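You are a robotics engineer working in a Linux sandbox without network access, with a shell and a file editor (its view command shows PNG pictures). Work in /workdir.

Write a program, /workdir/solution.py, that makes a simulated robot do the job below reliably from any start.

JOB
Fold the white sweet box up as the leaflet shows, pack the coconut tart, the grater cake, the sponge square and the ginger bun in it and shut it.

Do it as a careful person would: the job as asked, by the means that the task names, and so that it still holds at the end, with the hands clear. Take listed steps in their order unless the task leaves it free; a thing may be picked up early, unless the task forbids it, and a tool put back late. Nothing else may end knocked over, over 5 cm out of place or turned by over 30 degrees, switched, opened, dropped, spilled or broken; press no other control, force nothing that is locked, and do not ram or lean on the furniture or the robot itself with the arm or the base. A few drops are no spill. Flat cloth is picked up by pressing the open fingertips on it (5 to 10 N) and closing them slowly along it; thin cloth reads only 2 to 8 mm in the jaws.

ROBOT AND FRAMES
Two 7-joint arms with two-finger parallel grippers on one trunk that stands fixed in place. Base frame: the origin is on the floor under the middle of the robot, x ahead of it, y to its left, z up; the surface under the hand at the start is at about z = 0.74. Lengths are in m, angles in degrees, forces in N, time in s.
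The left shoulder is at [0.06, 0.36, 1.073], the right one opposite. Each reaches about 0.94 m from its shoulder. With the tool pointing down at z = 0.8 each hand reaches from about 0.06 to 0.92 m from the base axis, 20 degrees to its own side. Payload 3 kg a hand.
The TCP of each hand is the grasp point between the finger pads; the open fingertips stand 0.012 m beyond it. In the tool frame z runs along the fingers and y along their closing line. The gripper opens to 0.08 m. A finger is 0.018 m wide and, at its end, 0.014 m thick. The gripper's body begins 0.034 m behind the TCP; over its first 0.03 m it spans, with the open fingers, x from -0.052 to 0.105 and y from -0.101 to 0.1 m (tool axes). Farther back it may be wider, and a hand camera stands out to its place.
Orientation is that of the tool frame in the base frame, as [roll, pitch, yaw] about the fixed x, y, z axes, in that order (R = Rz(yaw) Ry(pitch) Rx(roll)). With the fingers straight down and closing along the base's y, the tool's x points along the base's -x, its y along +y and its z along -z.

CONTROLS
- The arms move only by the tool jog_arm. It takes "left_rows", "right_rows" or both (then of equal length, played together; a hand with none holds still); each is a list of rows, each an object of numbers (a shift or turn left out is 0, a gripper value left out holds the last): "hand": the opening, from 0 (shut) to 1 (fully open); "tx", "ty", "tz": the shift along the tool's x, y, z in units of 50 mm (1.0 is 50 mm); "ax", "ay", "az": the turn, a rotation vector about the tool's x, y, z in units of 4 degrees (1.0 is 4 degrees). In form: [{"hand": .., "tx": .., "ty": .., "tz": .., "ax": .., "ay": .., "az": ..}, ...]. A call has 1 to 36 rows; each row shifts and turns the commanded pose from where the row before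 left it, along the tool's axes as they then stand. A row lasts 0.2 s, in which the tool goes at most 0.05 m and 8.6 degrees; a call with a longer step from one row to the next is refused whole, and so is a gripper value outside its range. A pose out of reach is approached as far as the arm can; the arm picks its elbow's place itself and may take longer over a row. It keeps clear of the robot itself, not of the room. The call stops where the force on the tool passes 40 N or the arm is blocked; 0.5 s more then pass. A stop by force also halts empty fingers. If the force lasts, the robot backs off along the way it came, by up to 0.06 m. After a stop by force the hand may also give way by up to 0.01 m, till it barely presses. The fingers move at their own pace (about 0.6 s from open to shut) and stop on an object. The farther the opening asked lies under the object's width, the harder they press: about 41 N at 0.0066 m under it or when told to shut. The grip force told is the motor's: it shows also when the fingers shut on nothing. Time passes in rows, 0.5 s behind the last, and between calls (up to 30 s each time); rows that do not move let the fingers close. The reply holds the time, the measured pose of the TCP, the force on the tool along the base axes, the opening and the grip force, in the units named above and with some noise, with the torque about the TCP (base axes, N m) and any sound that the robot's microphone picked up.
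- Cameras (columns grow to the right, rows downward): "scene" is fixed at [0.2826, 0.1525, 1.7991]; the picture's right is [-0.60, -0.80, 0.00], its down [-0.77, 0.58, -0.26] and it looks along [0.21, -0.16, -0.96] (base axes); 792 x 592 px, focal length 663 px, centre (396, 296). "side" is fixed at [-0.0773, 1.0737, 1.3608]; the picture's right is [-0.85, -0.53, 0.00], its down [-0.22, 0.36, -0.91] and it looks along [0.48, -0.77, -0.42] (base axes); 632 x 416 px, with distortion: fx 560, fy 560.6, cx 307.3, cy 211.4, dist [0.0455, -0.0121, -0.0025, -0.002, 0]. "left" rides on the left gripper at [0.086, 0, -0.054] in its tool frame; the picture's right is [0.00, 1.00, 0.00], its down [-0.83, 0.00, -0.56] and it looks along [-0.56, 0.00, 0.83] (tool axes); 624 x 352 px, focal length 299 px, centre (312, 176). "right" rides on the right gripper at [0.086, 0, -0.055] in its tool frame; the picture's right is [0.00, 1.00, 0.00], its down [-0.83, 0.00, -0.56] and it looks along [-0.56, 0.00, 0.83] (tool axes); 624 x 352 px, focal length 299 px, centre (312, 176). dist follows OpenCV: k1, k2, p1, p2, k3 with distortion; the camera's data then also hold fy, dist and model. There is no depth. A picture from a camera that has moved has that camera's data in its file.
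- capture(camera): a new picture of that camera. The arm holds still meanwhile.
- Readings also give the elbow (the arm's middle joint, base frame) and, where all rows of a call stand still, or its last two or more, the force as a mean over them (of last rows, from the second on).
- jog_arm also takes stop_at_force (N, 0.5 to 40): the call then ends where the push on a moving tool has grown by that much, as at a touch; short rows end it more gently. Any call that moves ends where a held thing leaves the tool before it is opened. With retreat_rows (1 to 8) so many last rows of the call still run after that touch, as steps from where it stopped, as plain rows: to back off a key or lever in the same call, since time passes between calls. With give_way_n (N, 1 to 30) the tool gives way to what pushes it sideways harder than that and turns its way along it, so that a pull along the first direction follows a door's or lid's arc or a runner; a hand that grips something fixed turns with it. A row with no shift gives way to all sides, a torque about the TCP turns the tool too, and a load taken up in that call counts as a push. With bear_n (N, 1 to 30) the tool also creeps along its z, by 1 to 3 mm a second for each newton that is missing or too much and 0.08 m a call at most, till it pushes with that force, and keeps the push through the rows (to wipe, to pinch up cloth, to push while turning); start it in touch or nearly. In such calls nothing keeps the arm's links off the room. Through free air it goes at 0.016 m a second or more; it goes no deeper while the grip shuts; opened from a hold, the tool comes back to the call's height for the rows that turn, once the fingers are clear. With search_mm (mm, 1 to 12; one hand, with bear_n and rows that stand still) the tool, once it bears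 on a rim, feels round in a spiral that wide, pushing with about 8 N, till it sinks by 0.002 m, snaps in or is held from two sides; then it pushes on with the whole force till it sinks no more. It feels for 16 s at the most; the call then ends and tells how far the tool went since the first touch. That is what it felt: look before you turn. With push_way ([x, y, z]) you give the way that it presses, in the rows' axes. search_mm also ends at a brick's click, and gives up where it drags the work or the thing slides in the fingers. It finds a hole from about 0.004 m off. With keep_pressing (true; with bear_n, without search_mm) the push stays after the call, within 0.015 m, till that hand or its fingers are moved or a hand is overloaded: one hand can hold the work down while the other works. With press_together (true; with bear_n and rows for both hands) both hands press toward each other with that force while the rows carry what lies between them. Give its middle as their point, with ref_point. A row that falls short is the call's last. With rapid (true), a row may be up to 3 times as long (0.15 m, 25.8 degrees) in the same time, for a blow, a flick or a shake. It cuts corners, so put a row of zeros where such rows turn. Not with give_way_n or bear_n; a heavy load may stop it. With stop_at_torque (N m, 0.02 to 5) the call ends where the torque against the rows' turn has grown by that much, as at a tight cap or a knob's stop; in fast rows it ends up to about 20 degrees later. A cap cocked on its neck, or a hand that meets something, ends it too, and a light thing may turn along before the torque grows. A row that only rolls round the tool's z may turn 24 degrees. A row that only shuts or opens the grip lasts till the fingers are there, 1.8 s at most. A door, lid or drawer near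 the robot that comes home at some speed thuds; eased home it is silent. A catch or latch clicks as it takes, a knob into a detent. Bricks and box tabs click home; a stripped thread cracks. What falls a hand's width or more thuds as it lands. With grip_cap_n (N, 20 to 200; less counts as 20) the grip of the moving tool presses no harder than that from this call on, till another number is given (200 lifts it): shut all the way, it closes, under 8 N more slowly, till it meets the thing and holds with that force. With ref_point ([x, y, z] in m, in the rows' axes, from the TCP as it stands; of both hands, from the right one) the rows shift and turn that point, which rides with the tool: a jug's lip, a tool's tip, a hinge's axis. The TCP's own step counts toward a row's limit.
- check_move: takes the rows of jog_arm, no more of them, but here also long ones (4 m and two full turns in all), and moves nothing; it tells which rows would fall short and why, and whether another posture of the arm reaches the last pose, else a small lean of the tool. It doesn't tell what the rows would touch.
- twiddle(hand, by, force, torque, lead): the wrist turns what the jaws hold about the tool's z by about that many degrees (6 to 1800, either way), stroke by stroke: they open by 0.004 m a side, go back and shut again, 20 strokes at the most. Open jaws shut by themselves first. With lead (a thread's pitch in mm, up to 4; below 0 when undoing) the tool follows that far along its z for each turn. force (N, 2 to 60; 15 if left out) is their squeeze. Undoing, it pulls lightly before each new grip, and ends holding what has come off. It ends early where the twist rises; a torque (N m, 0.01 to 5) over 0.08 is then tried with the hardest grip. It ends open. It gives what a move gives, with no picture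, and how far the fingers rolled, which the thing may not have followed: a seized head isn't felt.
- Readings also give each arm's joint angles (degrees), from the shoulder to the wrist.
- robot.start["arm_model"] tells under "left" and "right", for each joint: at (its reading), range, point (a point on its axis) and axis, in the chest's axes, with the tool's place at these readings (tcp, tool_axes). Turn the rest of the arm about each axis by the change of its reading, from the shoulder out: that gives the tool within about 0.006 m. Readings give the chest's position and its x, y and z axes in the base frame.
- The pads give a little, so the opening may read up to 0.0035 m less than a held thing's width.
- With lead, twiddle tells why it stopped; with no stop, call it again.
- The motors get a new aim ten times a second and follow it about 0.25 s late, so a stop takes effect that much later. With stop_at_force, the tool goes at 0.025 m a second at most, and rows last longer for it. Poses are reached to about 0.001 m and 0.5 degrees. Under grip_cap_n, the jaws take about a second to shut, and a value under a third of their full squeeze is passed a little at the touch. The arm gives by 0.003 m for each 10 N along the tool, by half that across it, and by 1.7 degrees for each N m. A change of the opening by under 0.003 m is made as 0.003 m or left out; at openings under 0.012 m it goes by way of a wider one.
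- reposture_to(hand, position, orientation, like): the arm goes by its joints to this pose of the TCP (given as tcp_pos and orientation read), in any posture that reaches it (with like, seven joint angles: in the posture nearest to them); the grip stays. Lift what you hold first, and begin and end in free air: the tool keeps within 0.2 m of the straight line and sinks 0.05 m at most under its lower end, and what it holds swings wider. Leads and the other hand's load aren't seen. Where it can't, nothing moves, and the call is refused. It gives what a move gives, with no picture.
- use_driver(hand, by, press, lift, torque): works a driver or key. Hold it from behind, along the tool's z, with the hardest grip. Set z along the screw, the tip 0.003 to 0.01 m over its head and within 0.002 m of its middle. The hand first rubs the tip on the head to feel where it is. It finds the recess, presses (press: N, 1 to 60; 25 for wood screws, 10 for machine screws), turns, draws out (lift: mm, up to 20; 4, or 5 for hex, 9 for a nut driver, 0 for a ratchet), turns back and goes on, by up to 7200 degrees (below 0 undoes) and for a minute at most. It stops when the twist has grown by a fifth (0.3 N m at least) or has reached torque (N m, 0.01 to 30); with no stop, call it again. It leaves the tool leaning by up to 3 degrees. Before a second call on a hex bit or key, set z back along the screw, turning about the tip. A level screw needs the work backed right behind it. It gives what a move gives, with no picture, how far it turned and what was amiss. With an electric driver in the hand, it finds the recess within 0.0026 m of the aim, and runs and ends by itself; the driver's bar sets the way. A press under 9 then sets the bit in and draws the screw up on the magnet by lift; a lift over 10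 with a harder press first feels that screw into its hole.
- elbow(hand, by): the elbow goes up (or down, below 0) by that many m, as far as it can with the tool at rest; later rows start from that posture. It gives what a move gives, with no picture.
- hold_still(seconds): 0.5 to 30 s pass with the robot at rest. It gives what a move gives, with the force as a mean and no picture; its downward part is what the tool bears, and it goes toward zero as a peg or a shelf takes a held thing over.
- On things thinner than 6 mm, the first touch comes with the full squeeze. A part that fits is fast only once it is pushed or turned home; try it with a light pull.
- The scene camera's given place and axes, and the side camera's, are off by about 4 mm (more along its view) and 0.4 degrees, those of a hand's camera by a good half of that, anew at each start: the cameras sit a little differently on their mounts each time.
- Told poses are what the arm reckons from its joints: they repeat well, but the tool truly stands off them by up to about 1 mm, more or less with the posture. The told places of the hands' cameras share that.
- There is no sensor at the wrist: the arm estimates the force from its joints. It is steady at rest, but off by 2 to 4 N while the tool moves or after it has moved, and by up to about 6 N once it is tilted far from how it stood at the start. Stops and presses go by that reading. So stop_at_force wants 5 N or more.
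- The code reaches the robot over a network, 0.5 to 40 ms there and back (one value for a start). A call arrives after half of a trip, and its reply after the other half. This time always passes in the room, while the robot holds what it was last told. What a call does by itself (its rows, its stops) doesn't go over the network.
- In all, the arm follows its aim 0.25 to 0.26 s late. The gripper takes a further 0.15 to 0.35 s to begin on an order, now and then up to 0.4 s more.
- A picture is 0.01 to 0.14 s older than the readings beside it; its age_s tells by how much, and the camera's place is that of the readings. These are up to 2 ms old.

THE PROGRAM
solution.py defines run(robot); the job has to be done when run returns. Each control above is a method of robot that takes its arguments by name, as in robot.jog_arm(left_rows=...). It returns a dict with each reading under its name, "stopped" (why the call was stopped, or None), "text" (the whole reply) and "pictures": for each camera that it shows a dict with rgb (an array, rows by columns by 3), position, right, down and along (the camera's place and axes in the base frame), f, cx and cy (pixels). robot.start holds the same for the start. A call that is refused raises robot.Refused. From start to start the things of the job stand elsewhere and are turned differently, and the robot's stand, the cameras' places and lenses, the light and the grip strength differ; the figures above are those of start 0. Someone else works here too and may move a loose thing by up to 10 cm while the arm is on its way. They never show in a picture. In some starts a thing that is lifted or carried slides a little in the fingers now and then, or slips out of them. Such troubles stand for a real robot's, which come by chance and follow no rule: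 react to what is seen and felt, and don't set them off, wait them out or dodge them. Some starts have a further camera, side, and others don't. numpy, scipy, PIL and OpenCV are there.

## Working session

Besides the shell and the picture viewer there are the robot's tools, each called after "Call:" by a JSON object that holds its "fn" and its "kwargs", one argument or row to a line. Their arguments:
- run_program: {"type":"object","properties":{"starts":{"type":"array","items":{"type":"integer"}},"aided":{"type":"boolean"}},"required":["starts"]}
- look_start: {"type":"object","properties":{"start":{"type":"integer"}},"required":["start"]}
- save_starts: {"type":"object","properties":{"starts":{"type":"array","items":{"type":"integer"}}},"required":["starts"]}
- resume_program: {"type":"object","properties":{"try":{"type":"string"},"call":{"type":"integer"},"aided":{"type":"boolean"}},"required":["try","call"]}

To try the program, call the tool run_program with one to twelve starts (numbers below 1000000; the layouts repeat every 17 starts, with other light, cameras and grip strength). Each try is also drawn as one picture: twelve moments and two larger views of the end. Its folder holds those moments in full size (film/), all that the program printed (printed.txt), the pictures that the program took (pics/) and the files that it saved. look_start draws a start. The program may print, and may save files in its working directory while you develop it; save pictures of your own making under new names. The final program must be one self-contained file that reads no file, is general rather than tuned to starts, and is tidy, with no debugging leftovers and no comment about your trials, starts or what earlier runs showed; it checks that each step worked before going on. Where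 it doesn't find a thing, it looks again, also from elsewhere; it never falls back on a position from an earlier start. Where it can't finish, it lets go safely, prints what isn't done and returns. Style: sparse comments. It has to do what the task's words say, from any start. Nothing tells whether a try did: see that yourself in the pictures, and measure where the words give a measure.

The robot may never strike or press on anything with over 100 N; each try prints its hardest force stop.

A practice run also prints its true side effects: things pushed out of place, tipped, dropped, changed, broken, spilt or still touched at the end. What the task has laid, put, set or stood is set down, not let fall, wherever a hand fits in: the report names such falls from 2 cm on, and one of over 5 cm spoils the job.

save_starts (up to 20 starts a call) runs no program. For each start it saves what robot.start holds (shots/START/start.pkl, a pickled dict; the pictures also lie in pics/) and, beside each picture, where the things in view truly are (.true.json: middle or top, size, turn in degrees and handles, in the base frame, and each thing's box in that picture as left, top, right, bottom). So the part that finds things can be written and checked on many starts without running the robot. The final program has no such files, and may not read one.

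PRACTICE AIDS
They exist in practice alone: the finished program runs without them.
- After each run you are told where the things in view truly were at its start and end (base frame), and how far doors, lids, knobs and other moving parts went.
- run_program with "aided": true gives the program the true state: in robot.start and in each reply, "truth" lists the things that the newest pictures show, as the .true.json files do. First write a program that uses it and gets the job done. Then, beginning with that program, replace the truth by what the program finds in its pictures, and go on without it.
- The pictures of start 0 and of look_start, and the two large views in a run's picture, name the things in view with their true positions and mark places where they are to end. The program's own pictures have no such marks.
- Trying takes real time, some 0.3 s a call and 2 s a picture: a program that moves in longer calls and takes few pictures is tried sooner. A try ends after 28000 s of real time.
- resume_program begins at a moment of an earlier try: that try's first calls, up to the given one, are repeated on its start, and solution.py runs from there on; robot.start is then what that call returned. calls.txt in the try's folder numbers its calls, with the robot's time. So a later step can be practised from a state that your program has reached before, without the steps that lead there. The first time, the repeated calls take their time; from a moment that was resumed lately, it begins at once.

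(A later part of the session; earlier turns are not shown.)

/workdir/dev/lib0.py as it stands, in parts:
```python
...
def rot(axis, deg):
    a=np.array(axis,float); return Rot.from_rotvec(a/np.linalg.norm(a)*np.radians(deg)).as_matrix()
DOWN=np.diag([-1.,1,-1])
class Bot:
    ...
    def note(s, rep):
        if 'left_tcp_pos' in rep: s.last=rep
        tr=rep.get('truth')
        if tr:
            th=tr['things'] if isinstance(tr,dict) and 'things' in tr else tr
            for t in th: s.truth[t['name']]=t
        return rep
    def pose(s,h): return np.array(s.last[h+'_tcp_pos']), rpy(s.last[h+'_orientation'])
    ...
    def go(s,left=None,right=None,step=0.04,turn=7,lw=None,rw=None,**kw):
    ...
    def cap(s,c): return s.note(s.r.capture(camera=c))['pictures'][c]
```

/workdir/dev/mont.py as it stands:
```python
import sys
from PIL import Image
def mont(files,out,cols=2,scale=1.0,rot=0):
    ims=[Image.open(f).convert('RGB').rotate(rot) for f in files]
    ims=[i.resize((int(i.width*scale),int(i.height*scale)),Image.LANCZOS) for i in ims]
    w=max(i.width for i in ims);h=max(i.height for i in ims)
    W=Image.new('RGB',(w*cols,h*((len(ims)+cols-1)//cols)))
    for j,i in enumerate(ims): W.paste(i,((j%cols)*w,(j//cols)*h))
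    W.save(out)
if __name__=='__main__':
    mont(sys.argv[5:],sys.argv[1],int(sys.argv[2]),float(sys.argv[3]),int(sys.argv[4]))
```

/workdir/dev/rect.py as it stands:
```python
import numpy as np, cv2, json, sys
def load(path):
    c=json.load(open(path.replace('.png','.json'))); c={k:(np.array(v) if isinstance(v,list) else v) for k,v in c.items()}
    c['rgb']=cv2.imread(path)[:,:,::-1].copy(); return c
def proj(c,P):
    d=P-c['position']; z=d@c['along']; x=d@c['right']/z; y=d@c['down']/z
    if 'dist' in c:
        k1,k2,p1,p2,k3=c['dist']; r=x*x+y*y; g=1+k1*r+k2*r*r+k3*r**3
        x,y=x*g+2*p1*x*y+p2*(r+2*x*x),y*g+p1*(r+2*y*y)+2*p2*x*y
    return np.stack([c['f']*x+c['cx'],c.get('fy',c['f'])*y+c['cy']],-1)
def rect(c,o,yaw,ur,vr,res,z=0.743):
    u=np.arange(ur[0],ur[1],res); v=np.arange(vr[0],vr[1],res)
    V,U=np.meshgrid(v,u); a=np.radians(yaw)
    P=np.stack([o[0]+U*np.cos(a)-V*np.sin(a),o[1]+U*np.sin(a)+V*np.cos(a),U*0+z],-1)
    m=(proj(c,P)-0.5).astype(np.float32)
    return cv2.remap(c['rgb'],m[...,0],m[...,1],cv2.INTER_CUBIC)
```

Call:
{"fn": "run_program", "kwargs": {
  "starts": [3]
}}

```text
start 3: the program ran to its end; ended at 24 s after 22 calls; force stops 0; side effects: none; picture: runs/003_start3/film.png
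truly, at the start (base frame, m): white sweet box middle [0.5, 0.208, 0.741], turned -7.0 degrees; coconut tart middle [0.635, -0.133, 0.762], turned 162.0 degrees; white sweet box inside top [0.501, 0.21, 0.743], turned -7.0 degrees; grater cake middle [0.609, -0.211, 0.762], turned 166.0 degrees; sponge square middle [0.583, -0.288, 0.762], turned 157.0 degrees; ginger bun middle [0.557, -0.366, 0.762], turned 162.0 degrees; cooling board middle [0.596, -0.249, 0.746], turned 162.0 degrees; white sweet box right side middle [0.606, 0.195, 0.741], turned to 0.0 degrees (shut 90.0, open 0.0); white sweet box right back ear middle [0.62, 0.304, 0.741], turned to 0.0 degrees (shut 90.0, open 0.0); white sweet box right front ear middle [0.592, 0.083, 0.741], turned to -0.0 degrees (shut 90.0, open 0.0); leaflet middle [0.872, 0.054, 0.873], turned -83.0 degrees; white sweet box back wall middle [0.514, 0.318, 0.741], turned to -0.0 degrees (shut 90.0, open 0.0); white sweet box front wall middle [0.486, 0.098, 0.741], turned to -0.0 degrees (shut 90.0, open 0.0); white sweet box wall top middle [0.483, 0.07, 0.741], turned to -0.0 degrees (shut 90.0, open 0.0); white sweet box right lid wing middle [0.623, 0.415, 0.741], turned to 0.0 degrees (shut 90.0, open 0.0); white sweet box inner wall middle [0.48, 0.043, 0.741], turned to 0.0 degrees (shut 90.0, open 0.0)
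truly, at the end (base frame, m): white sweet box middle [0.5, 0.208, 0.741], turned -7.0 degrees; coconut tart middle [0.635, -0.133, 0.762], turned 162.0 degrees; white sweet box inside top [0.501, 0.21, 0.743], turned -7.0 degrees; grater cake middle [0.609, -0.211, 0.762], turned 166.0 degrees; sponge square middle [0.583, -0.288, 0.762], turned 157.0 degrees; ginger bun middle [0.557, -0.366, 0.762], turned 162.0 degrees; white sweet box front wall middle [0.486, 0.098, 0.741], turned to -0.0 degrees (shut 90.0, open 0.0); white sweet box wall top middle [0.483, 0.07, 0.741], turned to -0.0 degrees (shut 90.0, open 0.0); white sweet box right side middle [0.606, 0.195, 0.741], turned to 0.0 degrees (shut 90.0, open 0.0); white sweet box inner wall middle [0.48, 0.043, 0.741], turned to 0.0 degrees (shut 90.0, open 0.0); white sweet box right front ear middle [0.592, 0.083, 0.741], turned to -0.0 degrees (shut 90.0, open 0.0); white sweet box left side middle [0.395, 0.221, 0.741], turned to 0.0 degrees (shut 90.0, open 0.0); white sweet box left front ear middle [0.381, 0.11, 0.741], turned to -0.0 degrees (shut 90.0, open 0.0); white sweet box back wall middle [0.514, 0.318, 0.741], turned to -0.0 degrees (shut 90.0, open 0.0); white sweet box right back ear middle [0.62, 0.304, 0.741], turned to 0.0 degrees (shut 90.0, open 0.0); white sweet box left back ear middle [0.409, 0.331, 0.741], turned to 0.0 degrees (shut 90.0, open 0.0)
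truly, parts that move: white sweet box right side turns from 90 (shut) to 0 (open) degrees: 0 at the start, 0 to 0 on the way, 0 at the end; white sweet box right back ear turns from 90 (shut) to 0 (open) degrees: 0 at the start, 0 to 0 on the way, 0 at the end; white sweet box right front ear turns from 90 (shut) to 0 (open) degrees: -0 at the start, -0 to -0 on the way, -0 at the end; white sweet box back wall turns from 90 (shut) to 0 (open) degrees: -0 at the start, -0 to -0 on the way, -0 at the end; white sweet box front wall turns from 90 (shut) to 0 (open) degrees: -0 at the start, -0 to -0 on the way, -0 at the end; white sweet box wall top turns from 90 (shut) to 0 (open) degrees: -0 at the start, -0 to -0 on the way, -0 at the end; white sweet box right lid wing turns from 90 (shut) to 0 (open) degrees: 0 at the start, 0 to 0 on the way, 0 at the end; white sweet box inner wall turns from 90 (shut) to 0 (open) degrees: 0 at the start, 0 to 0 on the way, 0 at the end
(array([0.5001, 0.2003, 0.9792]), array([[-0.0017453 ,  0.99999235,  0.00349978],
       [ 0.99998477,  0.00176359, -0.00522983],
       [-0.00523596,  0.0034906 , -0.9999802 ]]))
(array([0.5   , 0.2002, 0.9798]), array([[-0.00174532,  0.99999694, -0.00175142],
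       [ 0.99999238,  0.00175142,  0.00348759],
       [ 0.00349065, -0.00174532, -0.99999238]]))
(array([0.4998, 0.2   , 0.9797]), array([[-7.03390417e-01,  7.10799474e-01, -2.45530571e-03],
       [ 7.10795143e-01,  7.03394703e-01,  2.48115319e-03],
       [ 3.49065142e-03,  1.22514845e-16, -9.99993908e-01]]))
(array([0.5   , 0.2004, 0.9798]), array([[ 7.04634210e-01,  7.09570737e-01, -8.68973531e-17],
       [ 7.09570737e-01, -7.04634210e-01,  8.62928030e-17],
       [-6.16297582e-33, -1.22464680e-16, -1.00000000e+00]]))
(array([0.4998, 0.1199, 1.    ]), array([[ 3.49064610e-03,  9.99993908e-01, -6.09233293e-06],
       [ 9.99992385e-01, -3.49065142e-03, -1.74531773e-03],
       [-1.74532837e-03, -1.22514845e-16, -9.99998477e-01]]))
(array([0.5003, 0.1596, 1.0004]), array([[-1.00000000e+00, -1.22464680e-16,  1.49975978e-32],
       [-1.22464680e-16,  1.00000000e+00, -1.22464680e-16],
       [ 0.00000000e+00, -1.22464680e-16, -1.00000000e+00]]))
```

```bash
cd /workdir; P=runs/003_start3/pics; ls $P | grep png | tr '\n' ' '; python3 dev/mont.py /tmp/a.png 3 1.0 180 $(ls $P/*right.png | tail -n +2) $(ls $P/*side.png | tail -1)
```

```text
000_left.png 000_right.png 000_scene.png 000_side.png 004_right.png 007_right.png 011_right.png 014_right.png 018_right.png 019_side.png 022_right.png 026_right.png 
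```

View /tmp/a.png

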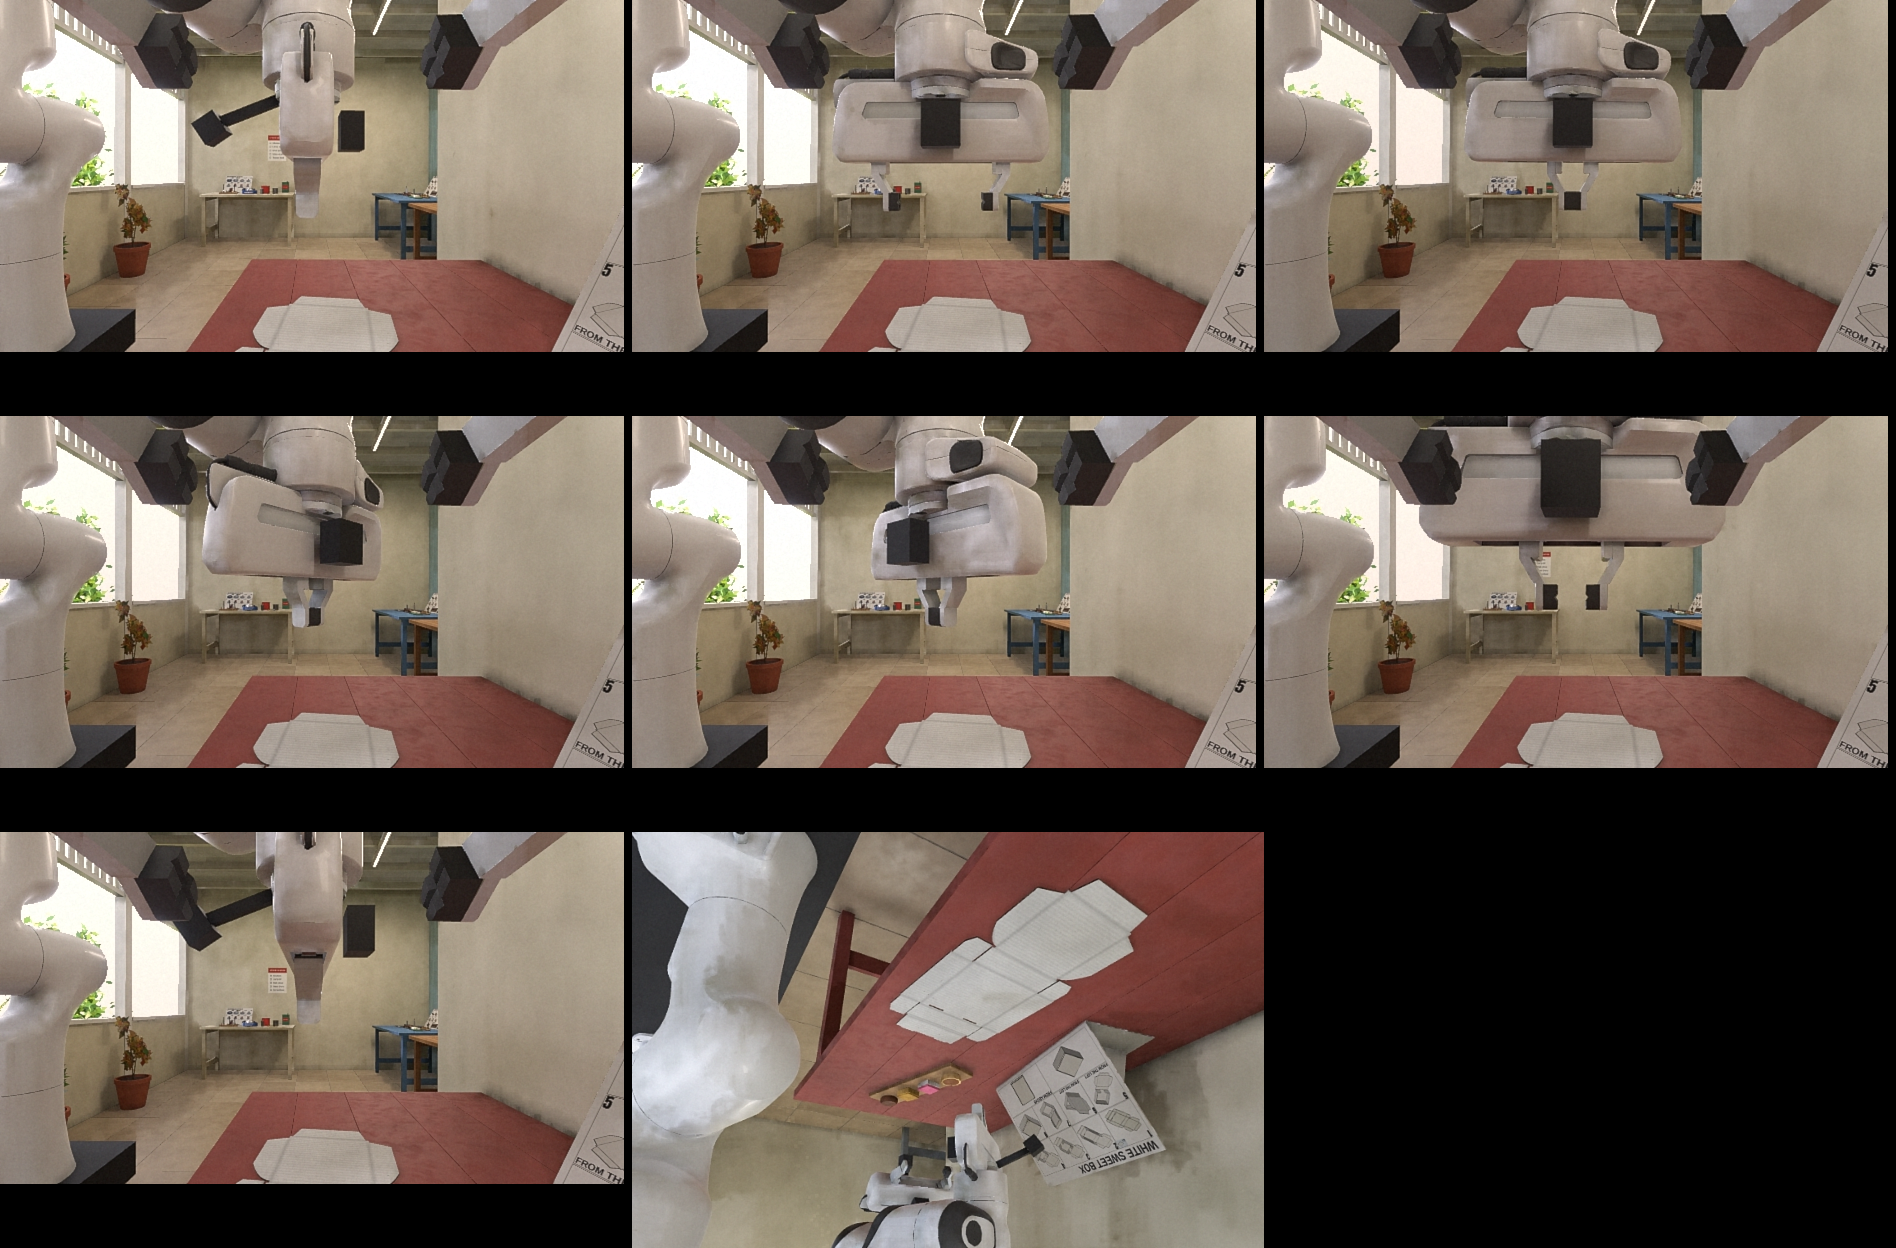

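```bash
cd /workdir; cat > dev/t3.py <<'EOF'
def run(robot):
    b=Bot(robot)
    c=np.array([0.5002,0.208,0.74]); Z=rot([0,0,1],-7.3)
    W=lambda u,v,z: c+Z@np.array([u,v,z])/1000
    def st(tag,h):
        p,R=b.pose(h); q=Z.T@(p-c)*1000
        print(tag,h,q.round(1),(Z.T@b.last[h+'_ft_force']).round(1),{k[16:]:t['now'] for k,t in b.truth.items() if 'now' in t and abs(t['now'])>0.4},b.truth['white sweet box']['centre'],b.truth['white sweet box']['tilt'])
    RL=Z@rot([1,0,0],-30)@rot([0,0,1],-90)@DOWN
    RR=Z@DOWN
    b.go(left=(W(-20,70,100),RL),right=(W(140,-200,200),RR),lw=0,rw=0)
    b.go(left=(W(-20,70,25),RL)); st('a','left')
    b.go(left=(W(-20,70,20),RL)); st('a','left')
    for i in range(5):
        d=b.pose('left')[1].T@np.array([0,0,-0.0015])/0.05
        b.note(robot.jog_arm(left_rows=[dict(tx=d[0],ty=d[1],tz=d[2])])); st('dn','left')
    b.note(robot.jog_arm(left_rows=[{},{}])); st('0','left')
    b.note(robot.jog_arm(left_rows=[{},{}])); st('0','left')
    b.go(right=(W(145,-50,60),RR));  st('r','left')
    b.go(right=(W(145,-50,16),RR)); st('r','right')
    b.cap('right'); b.cap('scene')
    for i in range(6):
        b.note(robot.jog_arm(right_rows=[dict(tz=0.02)])); st('dn','right')
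    b.go(right=(W(145,-50,12.7),RR)); st('r','right')
    b.go(right=(W(145,-50,12.7),RR)); st('r','right')
    for i in range(8):
        b.note(robot.jog_arm(right_rows=[dict(tx=0.02)])); st('in','right')
    for i in range(6):
        b.note(robot.jog_arm(right_rows=[dict(tz=-0.04,tx=0.002*(i+1))])); st('up','right')
    b.cap('right'); b.cap('scene'); st('l','left')
EOF
cat dev/lib0.py dev/t3.py > solution.py
```

```text
(no output)
```

Call:
{"fn": "run_program", "kwargs": {
  "starts": [3],
  "aided": true
}}

```text
start 3: the program ran to its end; ended at 29 s after 38 calls; force stops 0; side effects: sweet box is still touched; picture: runs/004_start3/film.png
truly, at the start (base frame, m): white sweet box middle [0.5, 0.208, 0.741], turned -7.0 degrees; coconut tart middle [0.635, -0.133, 0.762], turned 162.0 degrees; white sweet box inside top [0.501, 0.21, 0.743], turned -7.0 degrees; grater cake middle [0.609, -0.211, 0.762], turned 166.0 degrees; sponge square middle [0.583, -0.288, 0.762], turned 157.0 degrees; ginger bun middle [0.557, -0.366, 0.762], turned 162.0 degrees; cooling board middle [0.596, -0.249, 0.746], turned 162.0 degrees; white sweet box right side middle [0.606, 0.195, 0.741], turned to 0.0 degrees (shut 90.0, open 0.0); white sweet box right back ear middle [0.62, 0.304, 0.741], turned to 0.0 degrees (shut 90.0, open 0.0); white sweet box right front ear middle [0.592, 0.083, 0.741], turned to -0.0 degrees (shut 90.0, open 0.0); leaflet middle [0.872, 0.054, 0.873], turned -83.0 degrees; white sweet box back wall middle [0.514, 0.318, 0.741], turned to -0.0 degrees (shut 90.0, open 0.0); white sweet box front wall middle [0.486, 0.098, 0.741], turned to -0.0 degrees (shut 90.0, open 0.0); white sweet box wall top middle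 [0.483, 0.07, 0.741], turned to -0.0 degrees (shut 90.0, open 0.0); white sweet box right lid wing middle [0.623, 0.415, 0.741], turned to 0.0 degrees (shut 90.0, open 0.0); white sweet box inner wall middle [0.48, 0.043, 0.741], turned to 0.0 degrees (shut 90.0, open 0.0)
truly, at the end (base frame, m): white sweet box middle [0.5, 0.208, 0.741], turned -8.0 degrees; coconut tart middle [0.635, -0.133, 0.762], turned 162.0 degrees; white sweet box inside top [0.5, 0.209, 0.743], turned -8.0 degrees; grater cake middle [0.609, -0.211, 0.762], turned 166.0 degrees; sponge square middle [0.583, -0.288, 0.762], turned 157.0 degrees; ginger bun middle [0.557, -0.366, 0.762], turned 162.0 degrees; white sweet box back wall middle [0.515, 0.318, 0.741], turned to 0.1 degrees (shut 90.0, open 0.0); white sweet box right side middle [0.605, 0.193, 0.742], turned to 1.4 degrees (shut 90.0, open 0.0); white sweet box right front ear middle [0.59, 0.082, 0.742], turned to -0.0 degrees (shut 90.0, open 0.0); white sweet box left back ear middle [0.41, 0.332, 0.742], turned to 0.1 degrees (shut 90.0, open 0.0); white sweet box left side middle [0.395, 0.222, 0.742], turned to 0.1 degrees (shut 90.0, open 0.0); white sweet box right back ear middle [0.62, 0.303, 0.742], turned to 0.1 degrees (shut 90.0, open 0.0); white sweet box lid middle [0.529, 0.423, 0.742], turned to -0.1 degrees (shut 90.0, open 0.0); white sweet box front wall middle [0.485, 0.098, 0.742], turned to -0.0 degrees (shut 90.0, open 0.0); white sweet box wall top middle [0.481, 0.07, 0.742], turned to -0.0 degrees (shut 90.0, open 0.0); white sweet box left lid wing middle [0.435, 0.439, 0.742], turned to 0.0 degrees (shut 90.0, open 0.0)
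truly, parts that move: white sweet box right side turns from 90 (shut) to 0 (open) degrees: 0 at the start, 0 to 1.8 on the way, 1.4 at the end; white sweet box right back ear turns from 90 (shut) to 0 (open) degrees: 0 at the start, 0 to 0.1 on the way, 0.1 at the end; white sweet box right front ear turns from 90 (shut) to 0 (open) degrees: -0 at the start, -0 to -0 on the way, -0 at the end; white sweet box back wall turns from 90 (shut) to 0 (open) degrees: -0 at the start, -0 to 0.1 on the way, 0.1 at the end; white sweet box front wall turns from 90 (shut) to 0 (open) degrees: -0 at the start, -0 to -0 on the way, -0 at the end; white sweet box wall top turns from 90 (shut) to 0 (open) degrees: -0 at the start, -0 to -0 on the way, -0 at the end; white sweet box right lid wing turns from 90 (shut) to 0 (open) degrees: 0 at the start, 0 to 0 on the way, -0 at the end; white sweet box inner wall turns from 90 (shut) to 0 (open) degrees: 0 at the start, 0 to 0 on the way, 0 at the end
a left [-19.7  69.9  25.5] [ 2.8 -0.6  1.7] {} [0.5, 0.208, 0.741] 0
a left [-19.9  70.1  19.6] [2.5 1.1 2.3] {} [0.5, 0.208, 0.741] 0
dn left [-19.8  70.5  18.2] [2.2 1.2 2.5] {} [0.5, 0.208, 0.741] 0
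dn left [-19.9  70.4  17.8] [1.4 0.9 5.6] {} [0.5, 0.208, 0.741] 0
dn left [-19.9  70.4  17.7] [-0.3  0.5 11.3] {} [0.5, 0.208, 0.741] 0
dn left [-19.9  70.4  17.7] [-1.2  0.1 14.5] {} [0.5, 0.208, 0.741] 0
dn left [-19.9  69.9  17.5] [-2.7 -0.3 20. ] {} [0.501, 0.208, 0.741] 0
0 left [-19.9  69.9  17.5] [-2.8 -0.4 20.3] {} [0.501, 0.208, 0.741] 0
0 left [-19.8  69.9  17.5] [-2.7 -0.3 20.3] {} [0.501, 0.208, 0.741] 0
r left [-19.8  69.9  17.5] [-2.2 -1.1 20.5] {} [0.501, 0.208, 0.741] 0
r right [145.2 -49.1  15.8] [ 1.8  1.4 -1.2] {} [0.501, 0.208, 0.741] 0
dn right [144.9 -49.4  14.7] [ 1.4  2.4 -1.1] {} [0.501, 0.208, 0.741] 0
dn right [145.2 -49.9  13.5] [1.  2.4 0.4] {} [0.501, 0.208, 0.741] 0
dn right [145.9 -48.9  12.6] [1.1 1.8 1.8] {} [0.501, 0.208, 0.741] 0
dn right [145.  -49.3  12.1] [1.6 1.8 2.4] {} [0.501, 0.208, 0.741] 0
dn right [145.  -49.3  12. ] [1.1 1.  4.7] {} [0.501, 0.208, 0.741] 0
dn right [145.  -49.3  12. ] [0.4 0.2 6.4] {} [0.501, 0.208, 0.741] 0
r right [144.9 -49.5  12. ] [1.6 2.5 4.9] {} [0.501, 0.208, 0.741] 0
r right [145.  -49.7  12.1] [-1.2  2.7  5.9] {} [0.501, 0.208, 0.741] 0
in right [145.  -49.7  12. ] [1.3 4.  4.4] {} [0.501, 0.208, 0.741] 0
in right [144.5 -50.   12.2] [3.2 3.5 3.8] {} [0.501, 0.208, 0.741] 0
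in right [144.2 -50.2  12.3] [4.6 1.8 4.1] {} [0.501, 0.208, 0.741] 0
in right [142.9 -50.4  12.1] [5.7 1.9 3.8] {} [0.501, 0.208, 0.741] 0
in right [142.1 -50.7  12.1] [5.2 1.2 3.7] {} [0.501, 0.208, 0.741] 0
in right [141.2 -50.8  12.1] [5.  1.  4.5] {} [0.501, 0.208, 0.741] 0
in right [139.8 -50.9  12.1] [6.3 1.  3.9] {} [0.501, 0.208, 0.741] 0
in right [139.7 -50.9  12.1] [ 6.9 -0.   4.1] {} [0.501, 0.208, 0.741] 0
up right [139.6 -51.   12.2] [8.  1.1 0.8] {} [0.501, 0.208, 0.741] 0
up right [139.  -51.5  13.5] [ 8.1  1.6 -1.1] {'right side': 1.5} [0.5, 0.208, 0.741] 0
up right [138.2 -52.1  16.3] [ 5.6  1.4 -1.8] {'right side': 1.8} [0.5, 0.208, 0.741] 0
up right [136.1 -50.   18.5] [ 2.5  1.5 -2.5] {'right side': 1.4} [0.5, 0.208, 0.741] 0
up right [135.9 -50.2  20.7] [ 0.6  0.9 -2.5] {'right side': 1.4} [0.5, 0.208, 0.741] 0
up right [135.4 -50.7  22.9] [ 1.5  0.4 -2.3] {'right side': 1.4} [0.5, 0.208, 0.741] 0
l left [-19.7  69.9  17.5] [-2.3 -0.4 20. ] {'right side': 1.4} [0.5, 0.208, 0.741] 0
```

```bash
cd /workdir; cat $(ls -d runs/* | tail -1)/printed.txt
```

```text
a left [-19.7  69.9  25.5] [ 2.8 -0.6  1.7] {} [0.5, 0.208, 0.741] 0
a left [-19.9  70.1  19.6] [2.5 1.1 2.3] {} [0.5, 0.208, 0.741] 0
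dn left [-19.8  70.5  18.2] [2.2 1.2 2.5] {} [0.5, 0.208, 0.741] 0
dn left [-19.9  70.4  17.8] [1.4 0.9 5.6] {} [0.5, 0.208, 0.741] 0
dn left [-19.9  70.4  17.7] [-0.3  0.5 11.3] {} [0.5, 0.208, 0.741] 0
dn left [-19.9  70.4  17.7] [-1.2  0.1 14.5] {} [0.5, 0.208, 0.741] 0
dn left [-19.9  69.9  17.5] [-2.7 -0.3 20. ] {} [0.501, 0.208, 0.741] 0
0 left [-19.9  69.9  17.5] [-2.8 -0.4 20.3] {} [0.501, 0.208, 0.741] 0
0 left [-19.8  69.9  17.5] [-2.7 -0.3 20.3] {} [0.501, 0.208, 0.741] 0
r left [-19.8  69.9  17.5] [-2.2 -1.1 20.5] {} [0.501, 0.208, 0.741] 0
r right [145.2 -49.1  15.8] [ 1.8  1.4 -1.2] {} [0.501, 0.208, 0.741] 0
dn right [144.9 -49.4  14.7] [ 1.4  2.4 -1.1] {} [0.501, 0.208, 0.741] 0
dn right [145.2 -49.9  13.5] [1.  2.4 0.4] {} [0.501, 0.208, 0.741] 0
dn right [145.9 -48.9  12.6] [1.1 1.8 1.8] {} [0.501, 0.208, 0.741] 0
dn right [145.  -49.3  12.1] [1.6 1.8 2.4] {} [0.501, 0.208, 0.741] 0
dn right [145.  -49.3  12. ] [1.1 1.  4.7] {} [0.501, 0.208, 0.741] 0
dn right [145.  -49.3  12. ] [0.4 0.2 6.4] {} [0.501, 0.208, 0.741] 0
r right [144.9 -49.5  12. ] [1.6 2.5 4.9] {} [0.501, 0.208, 0.741] 0
r right [145.  -49.7  12.1] [-1.2  2.7  5.9] {} [0.501, 0.208, 0.741] 0
in right [145.  -49.7  12. ] [1.3 4.  4.4] {} [0.501, 0.208, 0.741] 0
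in right [144.5 -50.   12.2] [3.2 3.5 3.8] {} [0.501, 0.208, 0.741] 0
in right [144.2 -50.2  12.3] [4.6 1.8 4.1] {} [0.501, 0.208, 0.741] 0
in right [142.9 -50.4  12.1] [5.7 1.9 3.8] {} [0.501, 0.208, 0.741] 0
in right [142.1 -50.7  12.1] [5.2 1.2 3.7] {} [0.501, 0.208, 0.741] 0
in right [141.2 -50.8  12.1] [5.  1.  4.5] {} [0.501, 0.208, 0.741] 0
in right [139.8 -50.9  12.1] [6.3 1.  3.9] {} [0.501, 0.208, 0.741] 0
in right [139.7 -50.9  12.1] [ 6.9 -0.   4.1] {} [0.501, 0.208, 0.741] 0
up right [139.6 -51.   12.2] [8.  1.1 0.8] {} [0.501, 0.208, 0.741] 0
up right [139.  -51.5  13.5] [ 8.1  1.6 -1.1] {'right side': 1.5} [0.5, 0.208, 0.741] 0
up right [138.2 -52.1  16.3] [ 5.6  1.4 -1.8] {'right side': 1.8} [0.5, 0.208, 0.741] 0
up right [136.1 -50.   18.5] [ 2.5  1.5 -2.5] {'right side': 1.4} [0.5, 0.208, 0.741] 0
up right [135.9 -50.2  20.7] [ 0.6  0.9 -2.5] {'right side': 1.4} [0.5, 0.208, 0.741] 0
up right [135.4 -50.7  22.9] [ 1.5  0.4 -2.3] {'right side': 1.4} [0.5, 0.208, 0.741] 0
l left [-19.7  69.9  17.5] [-2.3 -0.4 20. ] {'right side': 1.4} [0.5, 0.208, 0.741] 0
```

```bash
cd /workdir; cat > dev/starts.py <<'EOF'
import json,glob
def truth(i):
    d={}
    for f in glob.glob(f'/workdir/shots/{i}/pics/*.true.json'):
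        for t in json.load(open(f))['things']: d[t['name']]=t
    return d
EOF
python3 - <<'EOF'
import sys; sys.path.insert(0,'/workdir/dev')
from rect import *
from starts import *
ims=[]
res=0.003
for i in range(17):
    c=load(f'/workdir/shots/{i}/pics/000_scene.png')
    im=rect(c,[0,0],0,(0.15,1.15),(-0.6,0.8),res,0.74)
    px=lambda x,y:(int((y+0.6)/res),int((x-0.15)/res))
    for r in (0.7,0.8): cv2.circle(im,px(0.06,-0.36),int(r/res),(0,255,255),1)
    cv2.circle(im,px(0.06,0.36),int(0.8/res),(0,255,0),1)
    B=truth(i)['white sweet box']; a=np.radians(B['yaw']); Z=np.array([[np.cos(a),-np.sin(a)],[np.sin(a),np.cos(a)]])
    for rc in ([-130,130,-142,140],[-78,78,-191,338],[-118,118,160,290]):
        pts=np.array([[rc[0],rc[2]],[rc[1],rc[2]],[rc[1],rc[3]],[rc[0],rc[3]]])/1000@Z.T+B['centre'][:2]
        cv2.polylines(im,[np.array([px(*p) for p in pts])],True,(0,0,255),1)
    im=np.ascontiguousarray(im[::-1,::-1]); cv2.putText(im,str(i),(5,25),0,0.9,(255,255,0),2)
    ims.append(im)
ims+=[ims[0]*0]*3
cv2.imwrite('/tmp/a.png',np.vstack([np.hstack(ims[k*4:k*4+4]) for k in range(5)])[:,:,::-1])
EOF
```

```text
(no output)
```

View /tmp/a.png

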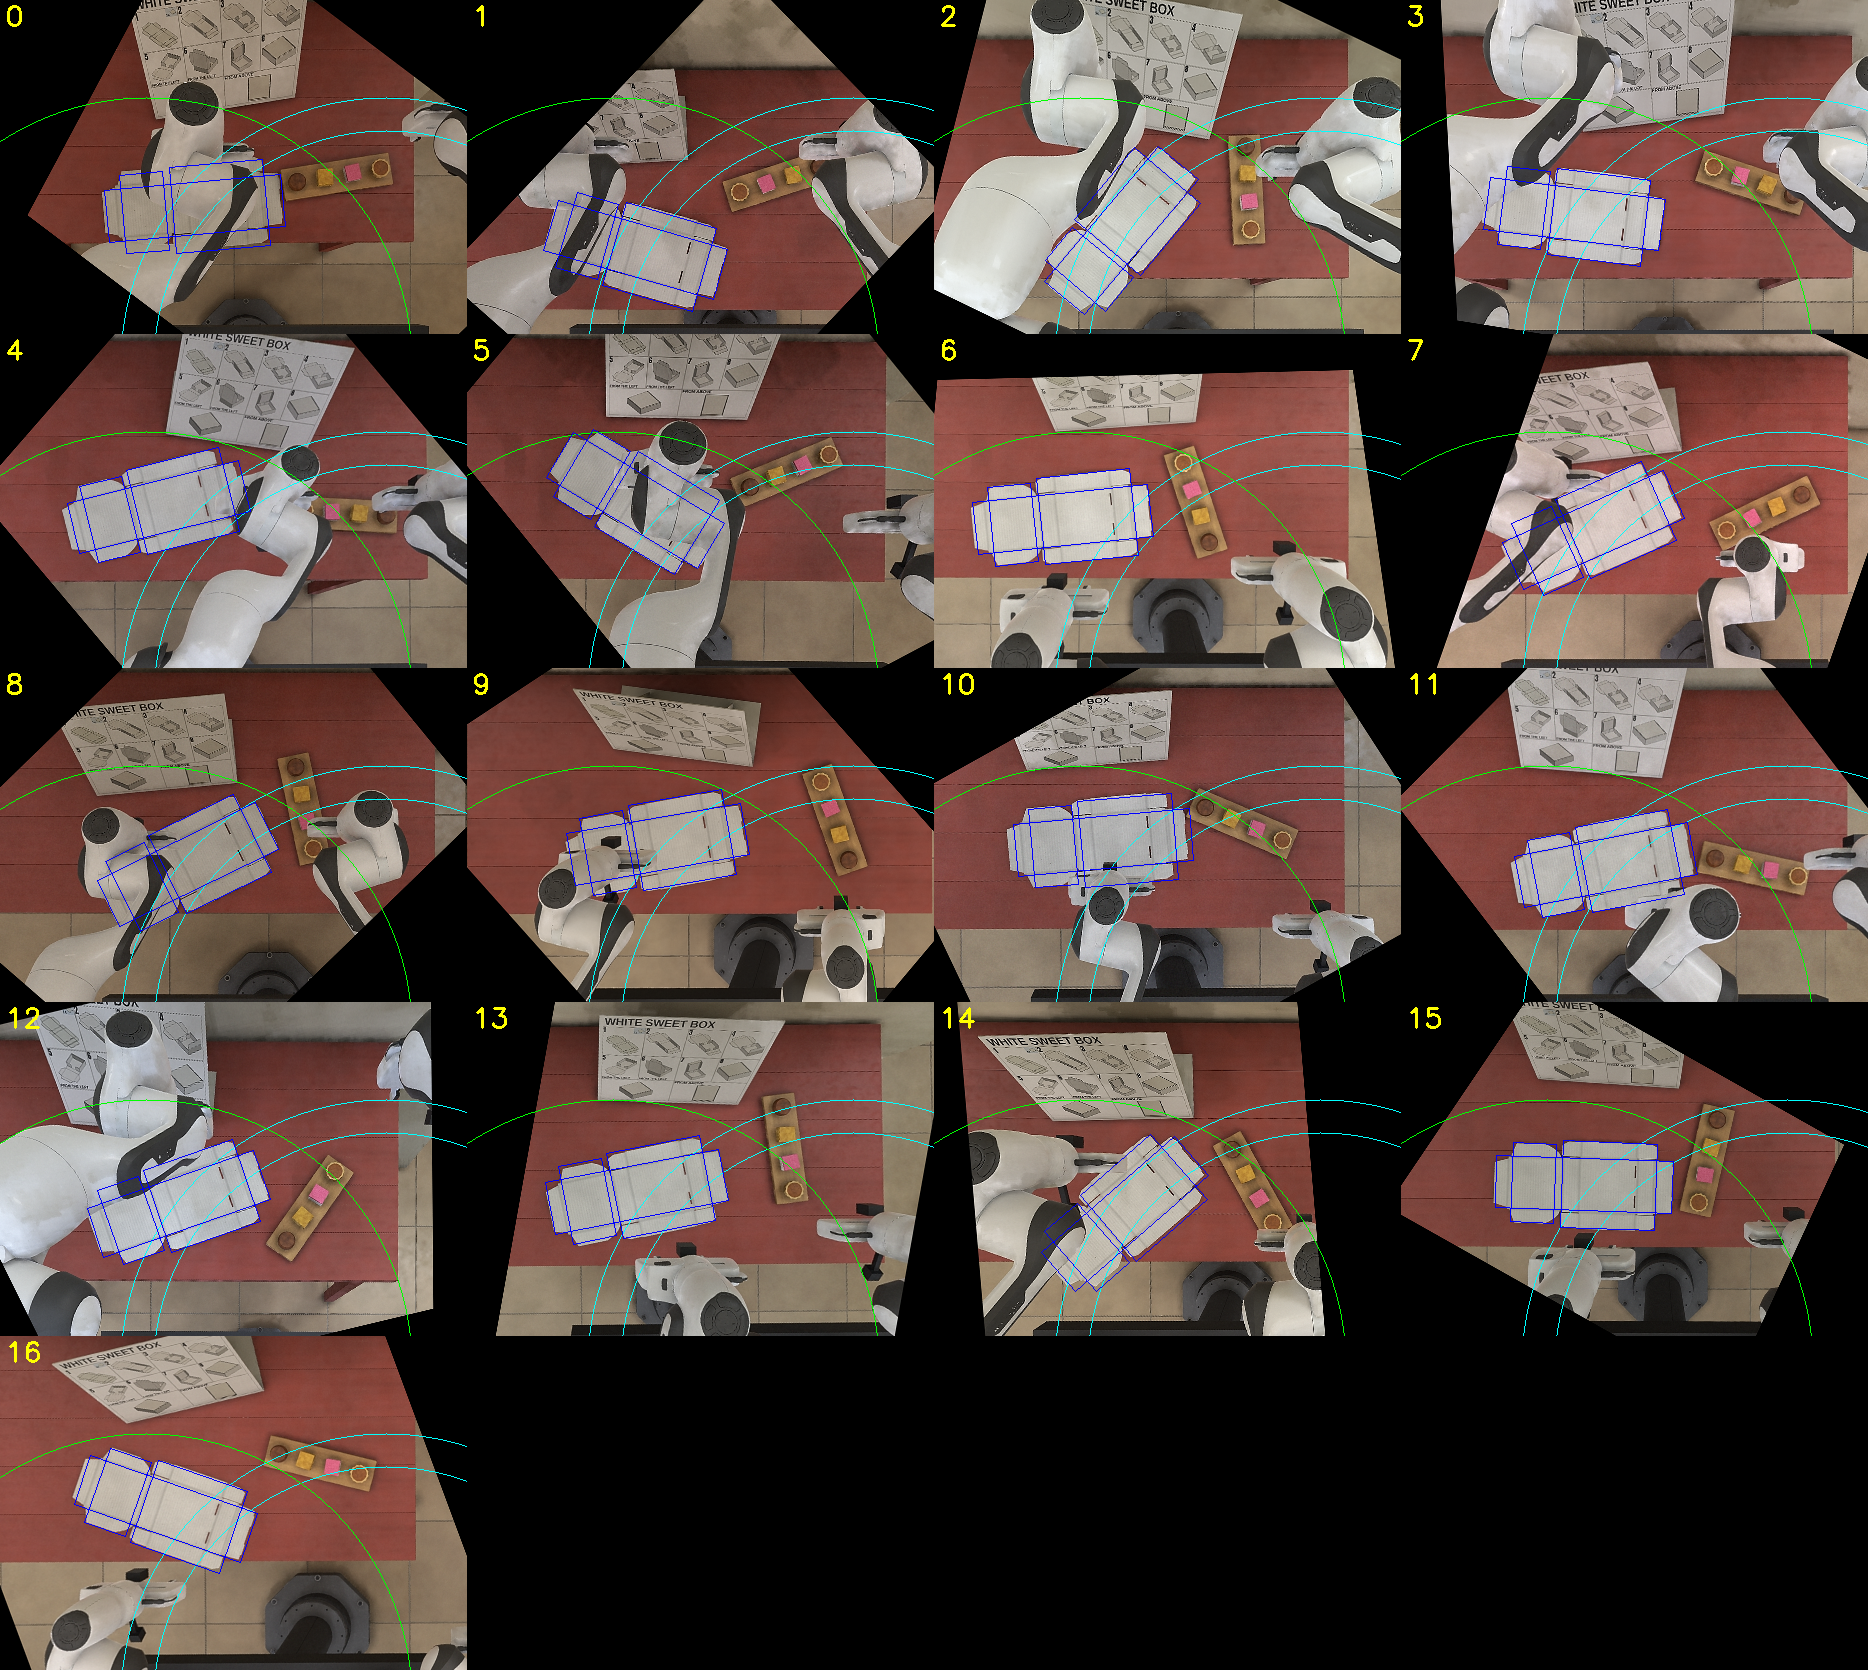

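```bash
cd /workdir; cat > dev/lib1.py <<'EOF'
import numpy as np, cv2, json, os
from scipy.spatial.transform import Rotation as Rot
np.set_printoptions(suppress=True, precision=1, linewidth=160)

def rpy(o): return Rot.from_euler('xyz', o, degrees=True).as_matrix()
def rot(axis, deg):
    a=np.array(axis,float); return Rot.from_rotvec(a/np.linalg.norm(a)*np.radians(deg)).as_matrix()
def Rx(d): return rot([1,0,0],d)
def Ry(d): return rot([0,1,0],d)
def Rz(d): return rot([0,0,1],d)
DOWN=np.diag([-1.,1,-1])
V=lambda *a: np.array(a,float)
sind=lambda a: np.sin(np.radians(a)); cosd=lambda a: np.cos(np.radians(a))
LOG=open('log.txt','w')
def log(*a): print(*a,file=LOG,flush=True)
SHORT={'right side':'RS','left side':'LS','right back ear':'RB','left back ear':'LB','right front ear':'RF','left front ear':'LF','front wall':'FW','wall top':'WT','inner wall':'IW','back wall':'BW','lid':'LID','lid flap':'FL','right lid wing':'RW','left lid wing':'LW'}

class Bot:
    """mm, box frame"""
    def __init__(s, robot):
        s.r=robot; s.last=robot.start; s.truth={}; s.n=0; s.seen=set()
        s.note(robot.start)
        s.cmd={h:(np.array(s.last[h+'_tcp_pos'])*1000, rpy(s.last[h+'_orientation'])) for h in ('left','right')}
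        s.c=np.zeros(3); s.Z=np.eye(3)
    def note(s, rep):
        if 'left_tcp_pos' in rep: s.last=rep
        s.seen=set()
        for t in rep.get('truth') or []: s.truth[t['name']]=t; s.seen.add(t['name'])
        return rep
    def frame(s,x=None,y=None,yaw=None):
        if x is None:
            B=s.truth['white sweet box']; x,y=np.array(B['centre'][:2])*1000; yaw=B['yaw']
            ys=[]
            for a,b_,off in (('left side','right side',0),('front wall','back wall',-90),('inner wall','lid',-90)):
                a,b_='white sweet box '+a,'white sweet box '+b_
                if a in s.seen and b_ in s.seen and (off==0 or 'front' in a or abs(s.truth[a]['now'])+abs(s.truth[b_]['now'])<2):
                    d=np.array(s.truth[b_]['pivot'])-s.truth[a]['pivot']; ys.append(np.degrees(np.arctan2(d[1],d[0]))+off)
            yaw=np.mean([yaw]+[q for q in ys if abs(q-yaw)<1])
        s.c=V(x,y,740); s.Z=Rz(yaw); log('frame',x,y,round(yaw,2))
    def pose(s,h): return s.Z.T@(np.array(s.last[h+'_tcp_pos'])*1000-s.c), s.Z.T@rpy(s.last[h+'_orientation'])
    def aim(s,h): p,R=s.cmd[h]; return s.Z.T@(p-s.c), s.Z.T@R
    def force(s,h): return s.Z.T@s.last[h+'_ft_force']
    def st(s,tag,*hs):
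        B=s.truth.get('white sweet box')
        bx='' if B is None else f"box{s.Z.T@(np.array(B['centre'])*1000-s.c)} {B['yaw']} t{B['tilt']}"
        log(s.n,tag,*[f"{h[0]}{s.pose(h)[0]} e{s.pose(h)[0]-s.aim(h)[0]} F{s.force(h)}" for h in hs],' '.join(f"{SHORT[k[16:]]}{'' if k in s.seen else '?'}={t['now']}" for k,t in s.truth.items() if 'now' in t and abs(t['now'])>0.9),bx)
    def path(s,left=None,right=None,step=40,turn=7,lw=None,rw=None,**kw):
        tg={h:t for h,t in (('left',left),('right',right)) if t is not None}
        rows={h:[] for h in tg}
        for i in range(max(len(t) for t in tg.values())):
            n=1; goal={}
            for h,t in tg.items():
                q,Q=t[min(i,len(t)-1)]; q=s.c+s.Z@np.array(q,float); Q=s.Z@Q; goal[h]=(q,Q); p,R=s.cmd[h]
                n=max(n,int(np.ceil(np.linalg.norm(q-p)/step-1e-6)),int(np.ceil(np.degrees(Rot.from_matrix(R.T@Q).magnitude())/turn-1e-6)))
            for h,(q,Q) in goal.items():
                p,R=s.cmd[h]; rv=Rot.from_matrix(R.T@Q).as_rotvec()/n; d=(q-p)/n
                for k in range(n):
                    t=R.T@d/50; a=np.degrees(rv)/4
                    rows[h].append(dict(tx=t[0],ty=t[1],tz=t[2],ax=a[0],ay=a[1],az=a[2]))
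                    R=R@Rot.from_rotvec(rv).as_matrix()
                s.cmd[h]=(q,Q)
        n=len(next(iter(rows.values())))
        for h,w in (('left',lw),('right',rw)):
            if w is not None:
                for r in rows.setdefault(h,[{} for _ in range(n)]): r['hand']=w/80
        for i in range(0,n,36):
            rep=s.note(s.r.jog_arm(**{k+'_rows':[{a:float(b) for a,b in r.items()} for r in v[i:i+36]] for k,v in rows.items()},**kw)); s.n+=1
            extra=[l for l in rep['text'].split('\n') if not l.startswith(('t:','left','right','chest'))]
            if extra: log(s.n,'TEXT',extra)
            if rep['stopped']:
                log(s.n,'STOP',rep['stopped'])
                for h in tg: s.cmd[h]=(np.array(s.last[h+'_tcp_pos'])*1000, rpy(s.last[h+'_orientation']))
                break
        return rep
    def go(s,left=None,right=None,**kw):
        if left is None and right is None: left=s.aim('left')
        return s.path(left=left and [left],right=right and [right],**kw)
    def shift(s,h,d,**kw):
        p,R=s.aim(h); return s.go(**{h:(p+d,R)},**kw)
    def cap(s,c): s.n+=1; return s.note(s.r.capture(camera=c))['pictures'][c]
    def wait(s,t): s.n+=1; return s.note(s.r.hold_still(seconds=t))
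def at(point,off,R): return (np.array(point,float)-R@np.array(off,float),R)
EOF
cat > dev/t4.py <<'EOF'
def run(robot):
    b=Bot(robot); b.frame(500.2,208,-7.3)
    RR=Ry(-35)@Rz(180)@DOWN if 0 else Rx(0)@Ry(-30)@DOWN
    RL=Rz(0)@DOWN
    b.go(left=(V(145,100,200),RL),lw=0)
    RR=Rz(45)@Ry(-35)@DOWN
    b.go(right=at((-10,-10,100),(8,0,12),RR),rw=70)
    b.go(right=at((-10,-10,8),(8,0,12),RR)); b.st('a','right')
    b.go(right=at((-10,-10,-2),(8,0,12),RR),step=3); b.st('a','right')
    b.go(left=(V(145,10,60),RL)); b.st('l','left')
    b.go(left=(V(143,10,12.8),RL),step=15); b.st('l','left')
    b.cap('scene'); b.cap('side')
    def edge(a,sq): return V(81.5+(48.5-sq)*cosd(a)+8.7,10,12.8+48.5*sind(a))
    b.go(left=(edge(0,3),RL),step=2); b.st('in','left','right')
    for a in (3,6,10,15,20,30,40):
        b.go(left=(edge(a,3),RL),step=3); b.st(f'a{a}','left')
    b.shift('left',V(15,0,0)); b.st('rel','left')
    b.wait(3); b.st('rel','left')
    b.cap('scene'); b.cap('side')
    for a in (30,45,60,75,90,105,120,135):
        # finger's lower inner edge against the underside, 36 mm from the crease
        pt=lambda a,off:V(81.5+38*cosd(a)+(1.3+off)*sind(a),10,1.3+38*sind(a)-(1.3+off)*cosd(a))
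        now=b.truth['white sweet box right side']['now']
        if now<45:
            R=Ry(50)@DOWN
        else: R=Ry(max(0,115-a))@DOWN if 0 else Ry(30)@DOWN
        b.go(left=at((160,10,30),(8.7,0,12),R))
        b.go(left=at(pt(now,12)+V(0,0,0),(8.7,0,12),R))
        b.path(left=[at(pt(x,0),(8.7,0,12),R) for x in np.arange(now,a+0.1,5)]+[at(pt(a,0),(8.7,0,12),R)],step=5); b.st(f'push{a}','left')
        b.path(left=[at(pt(x,0),(8.7,0,12),R) for x in np.arange(a,a-45,-10) if x>25]+[at((160,10,30),(8.7,0,12),R)]); b.st('rel','left')
        b.wait(3); b.st('rel3')
    b.cap('scene'); b.cap('side')
    b.wait(20); b.st('rel20')
EOF
cat dev/lib1.py dev/t4.py > solution.py
```

```text
(no output)
```

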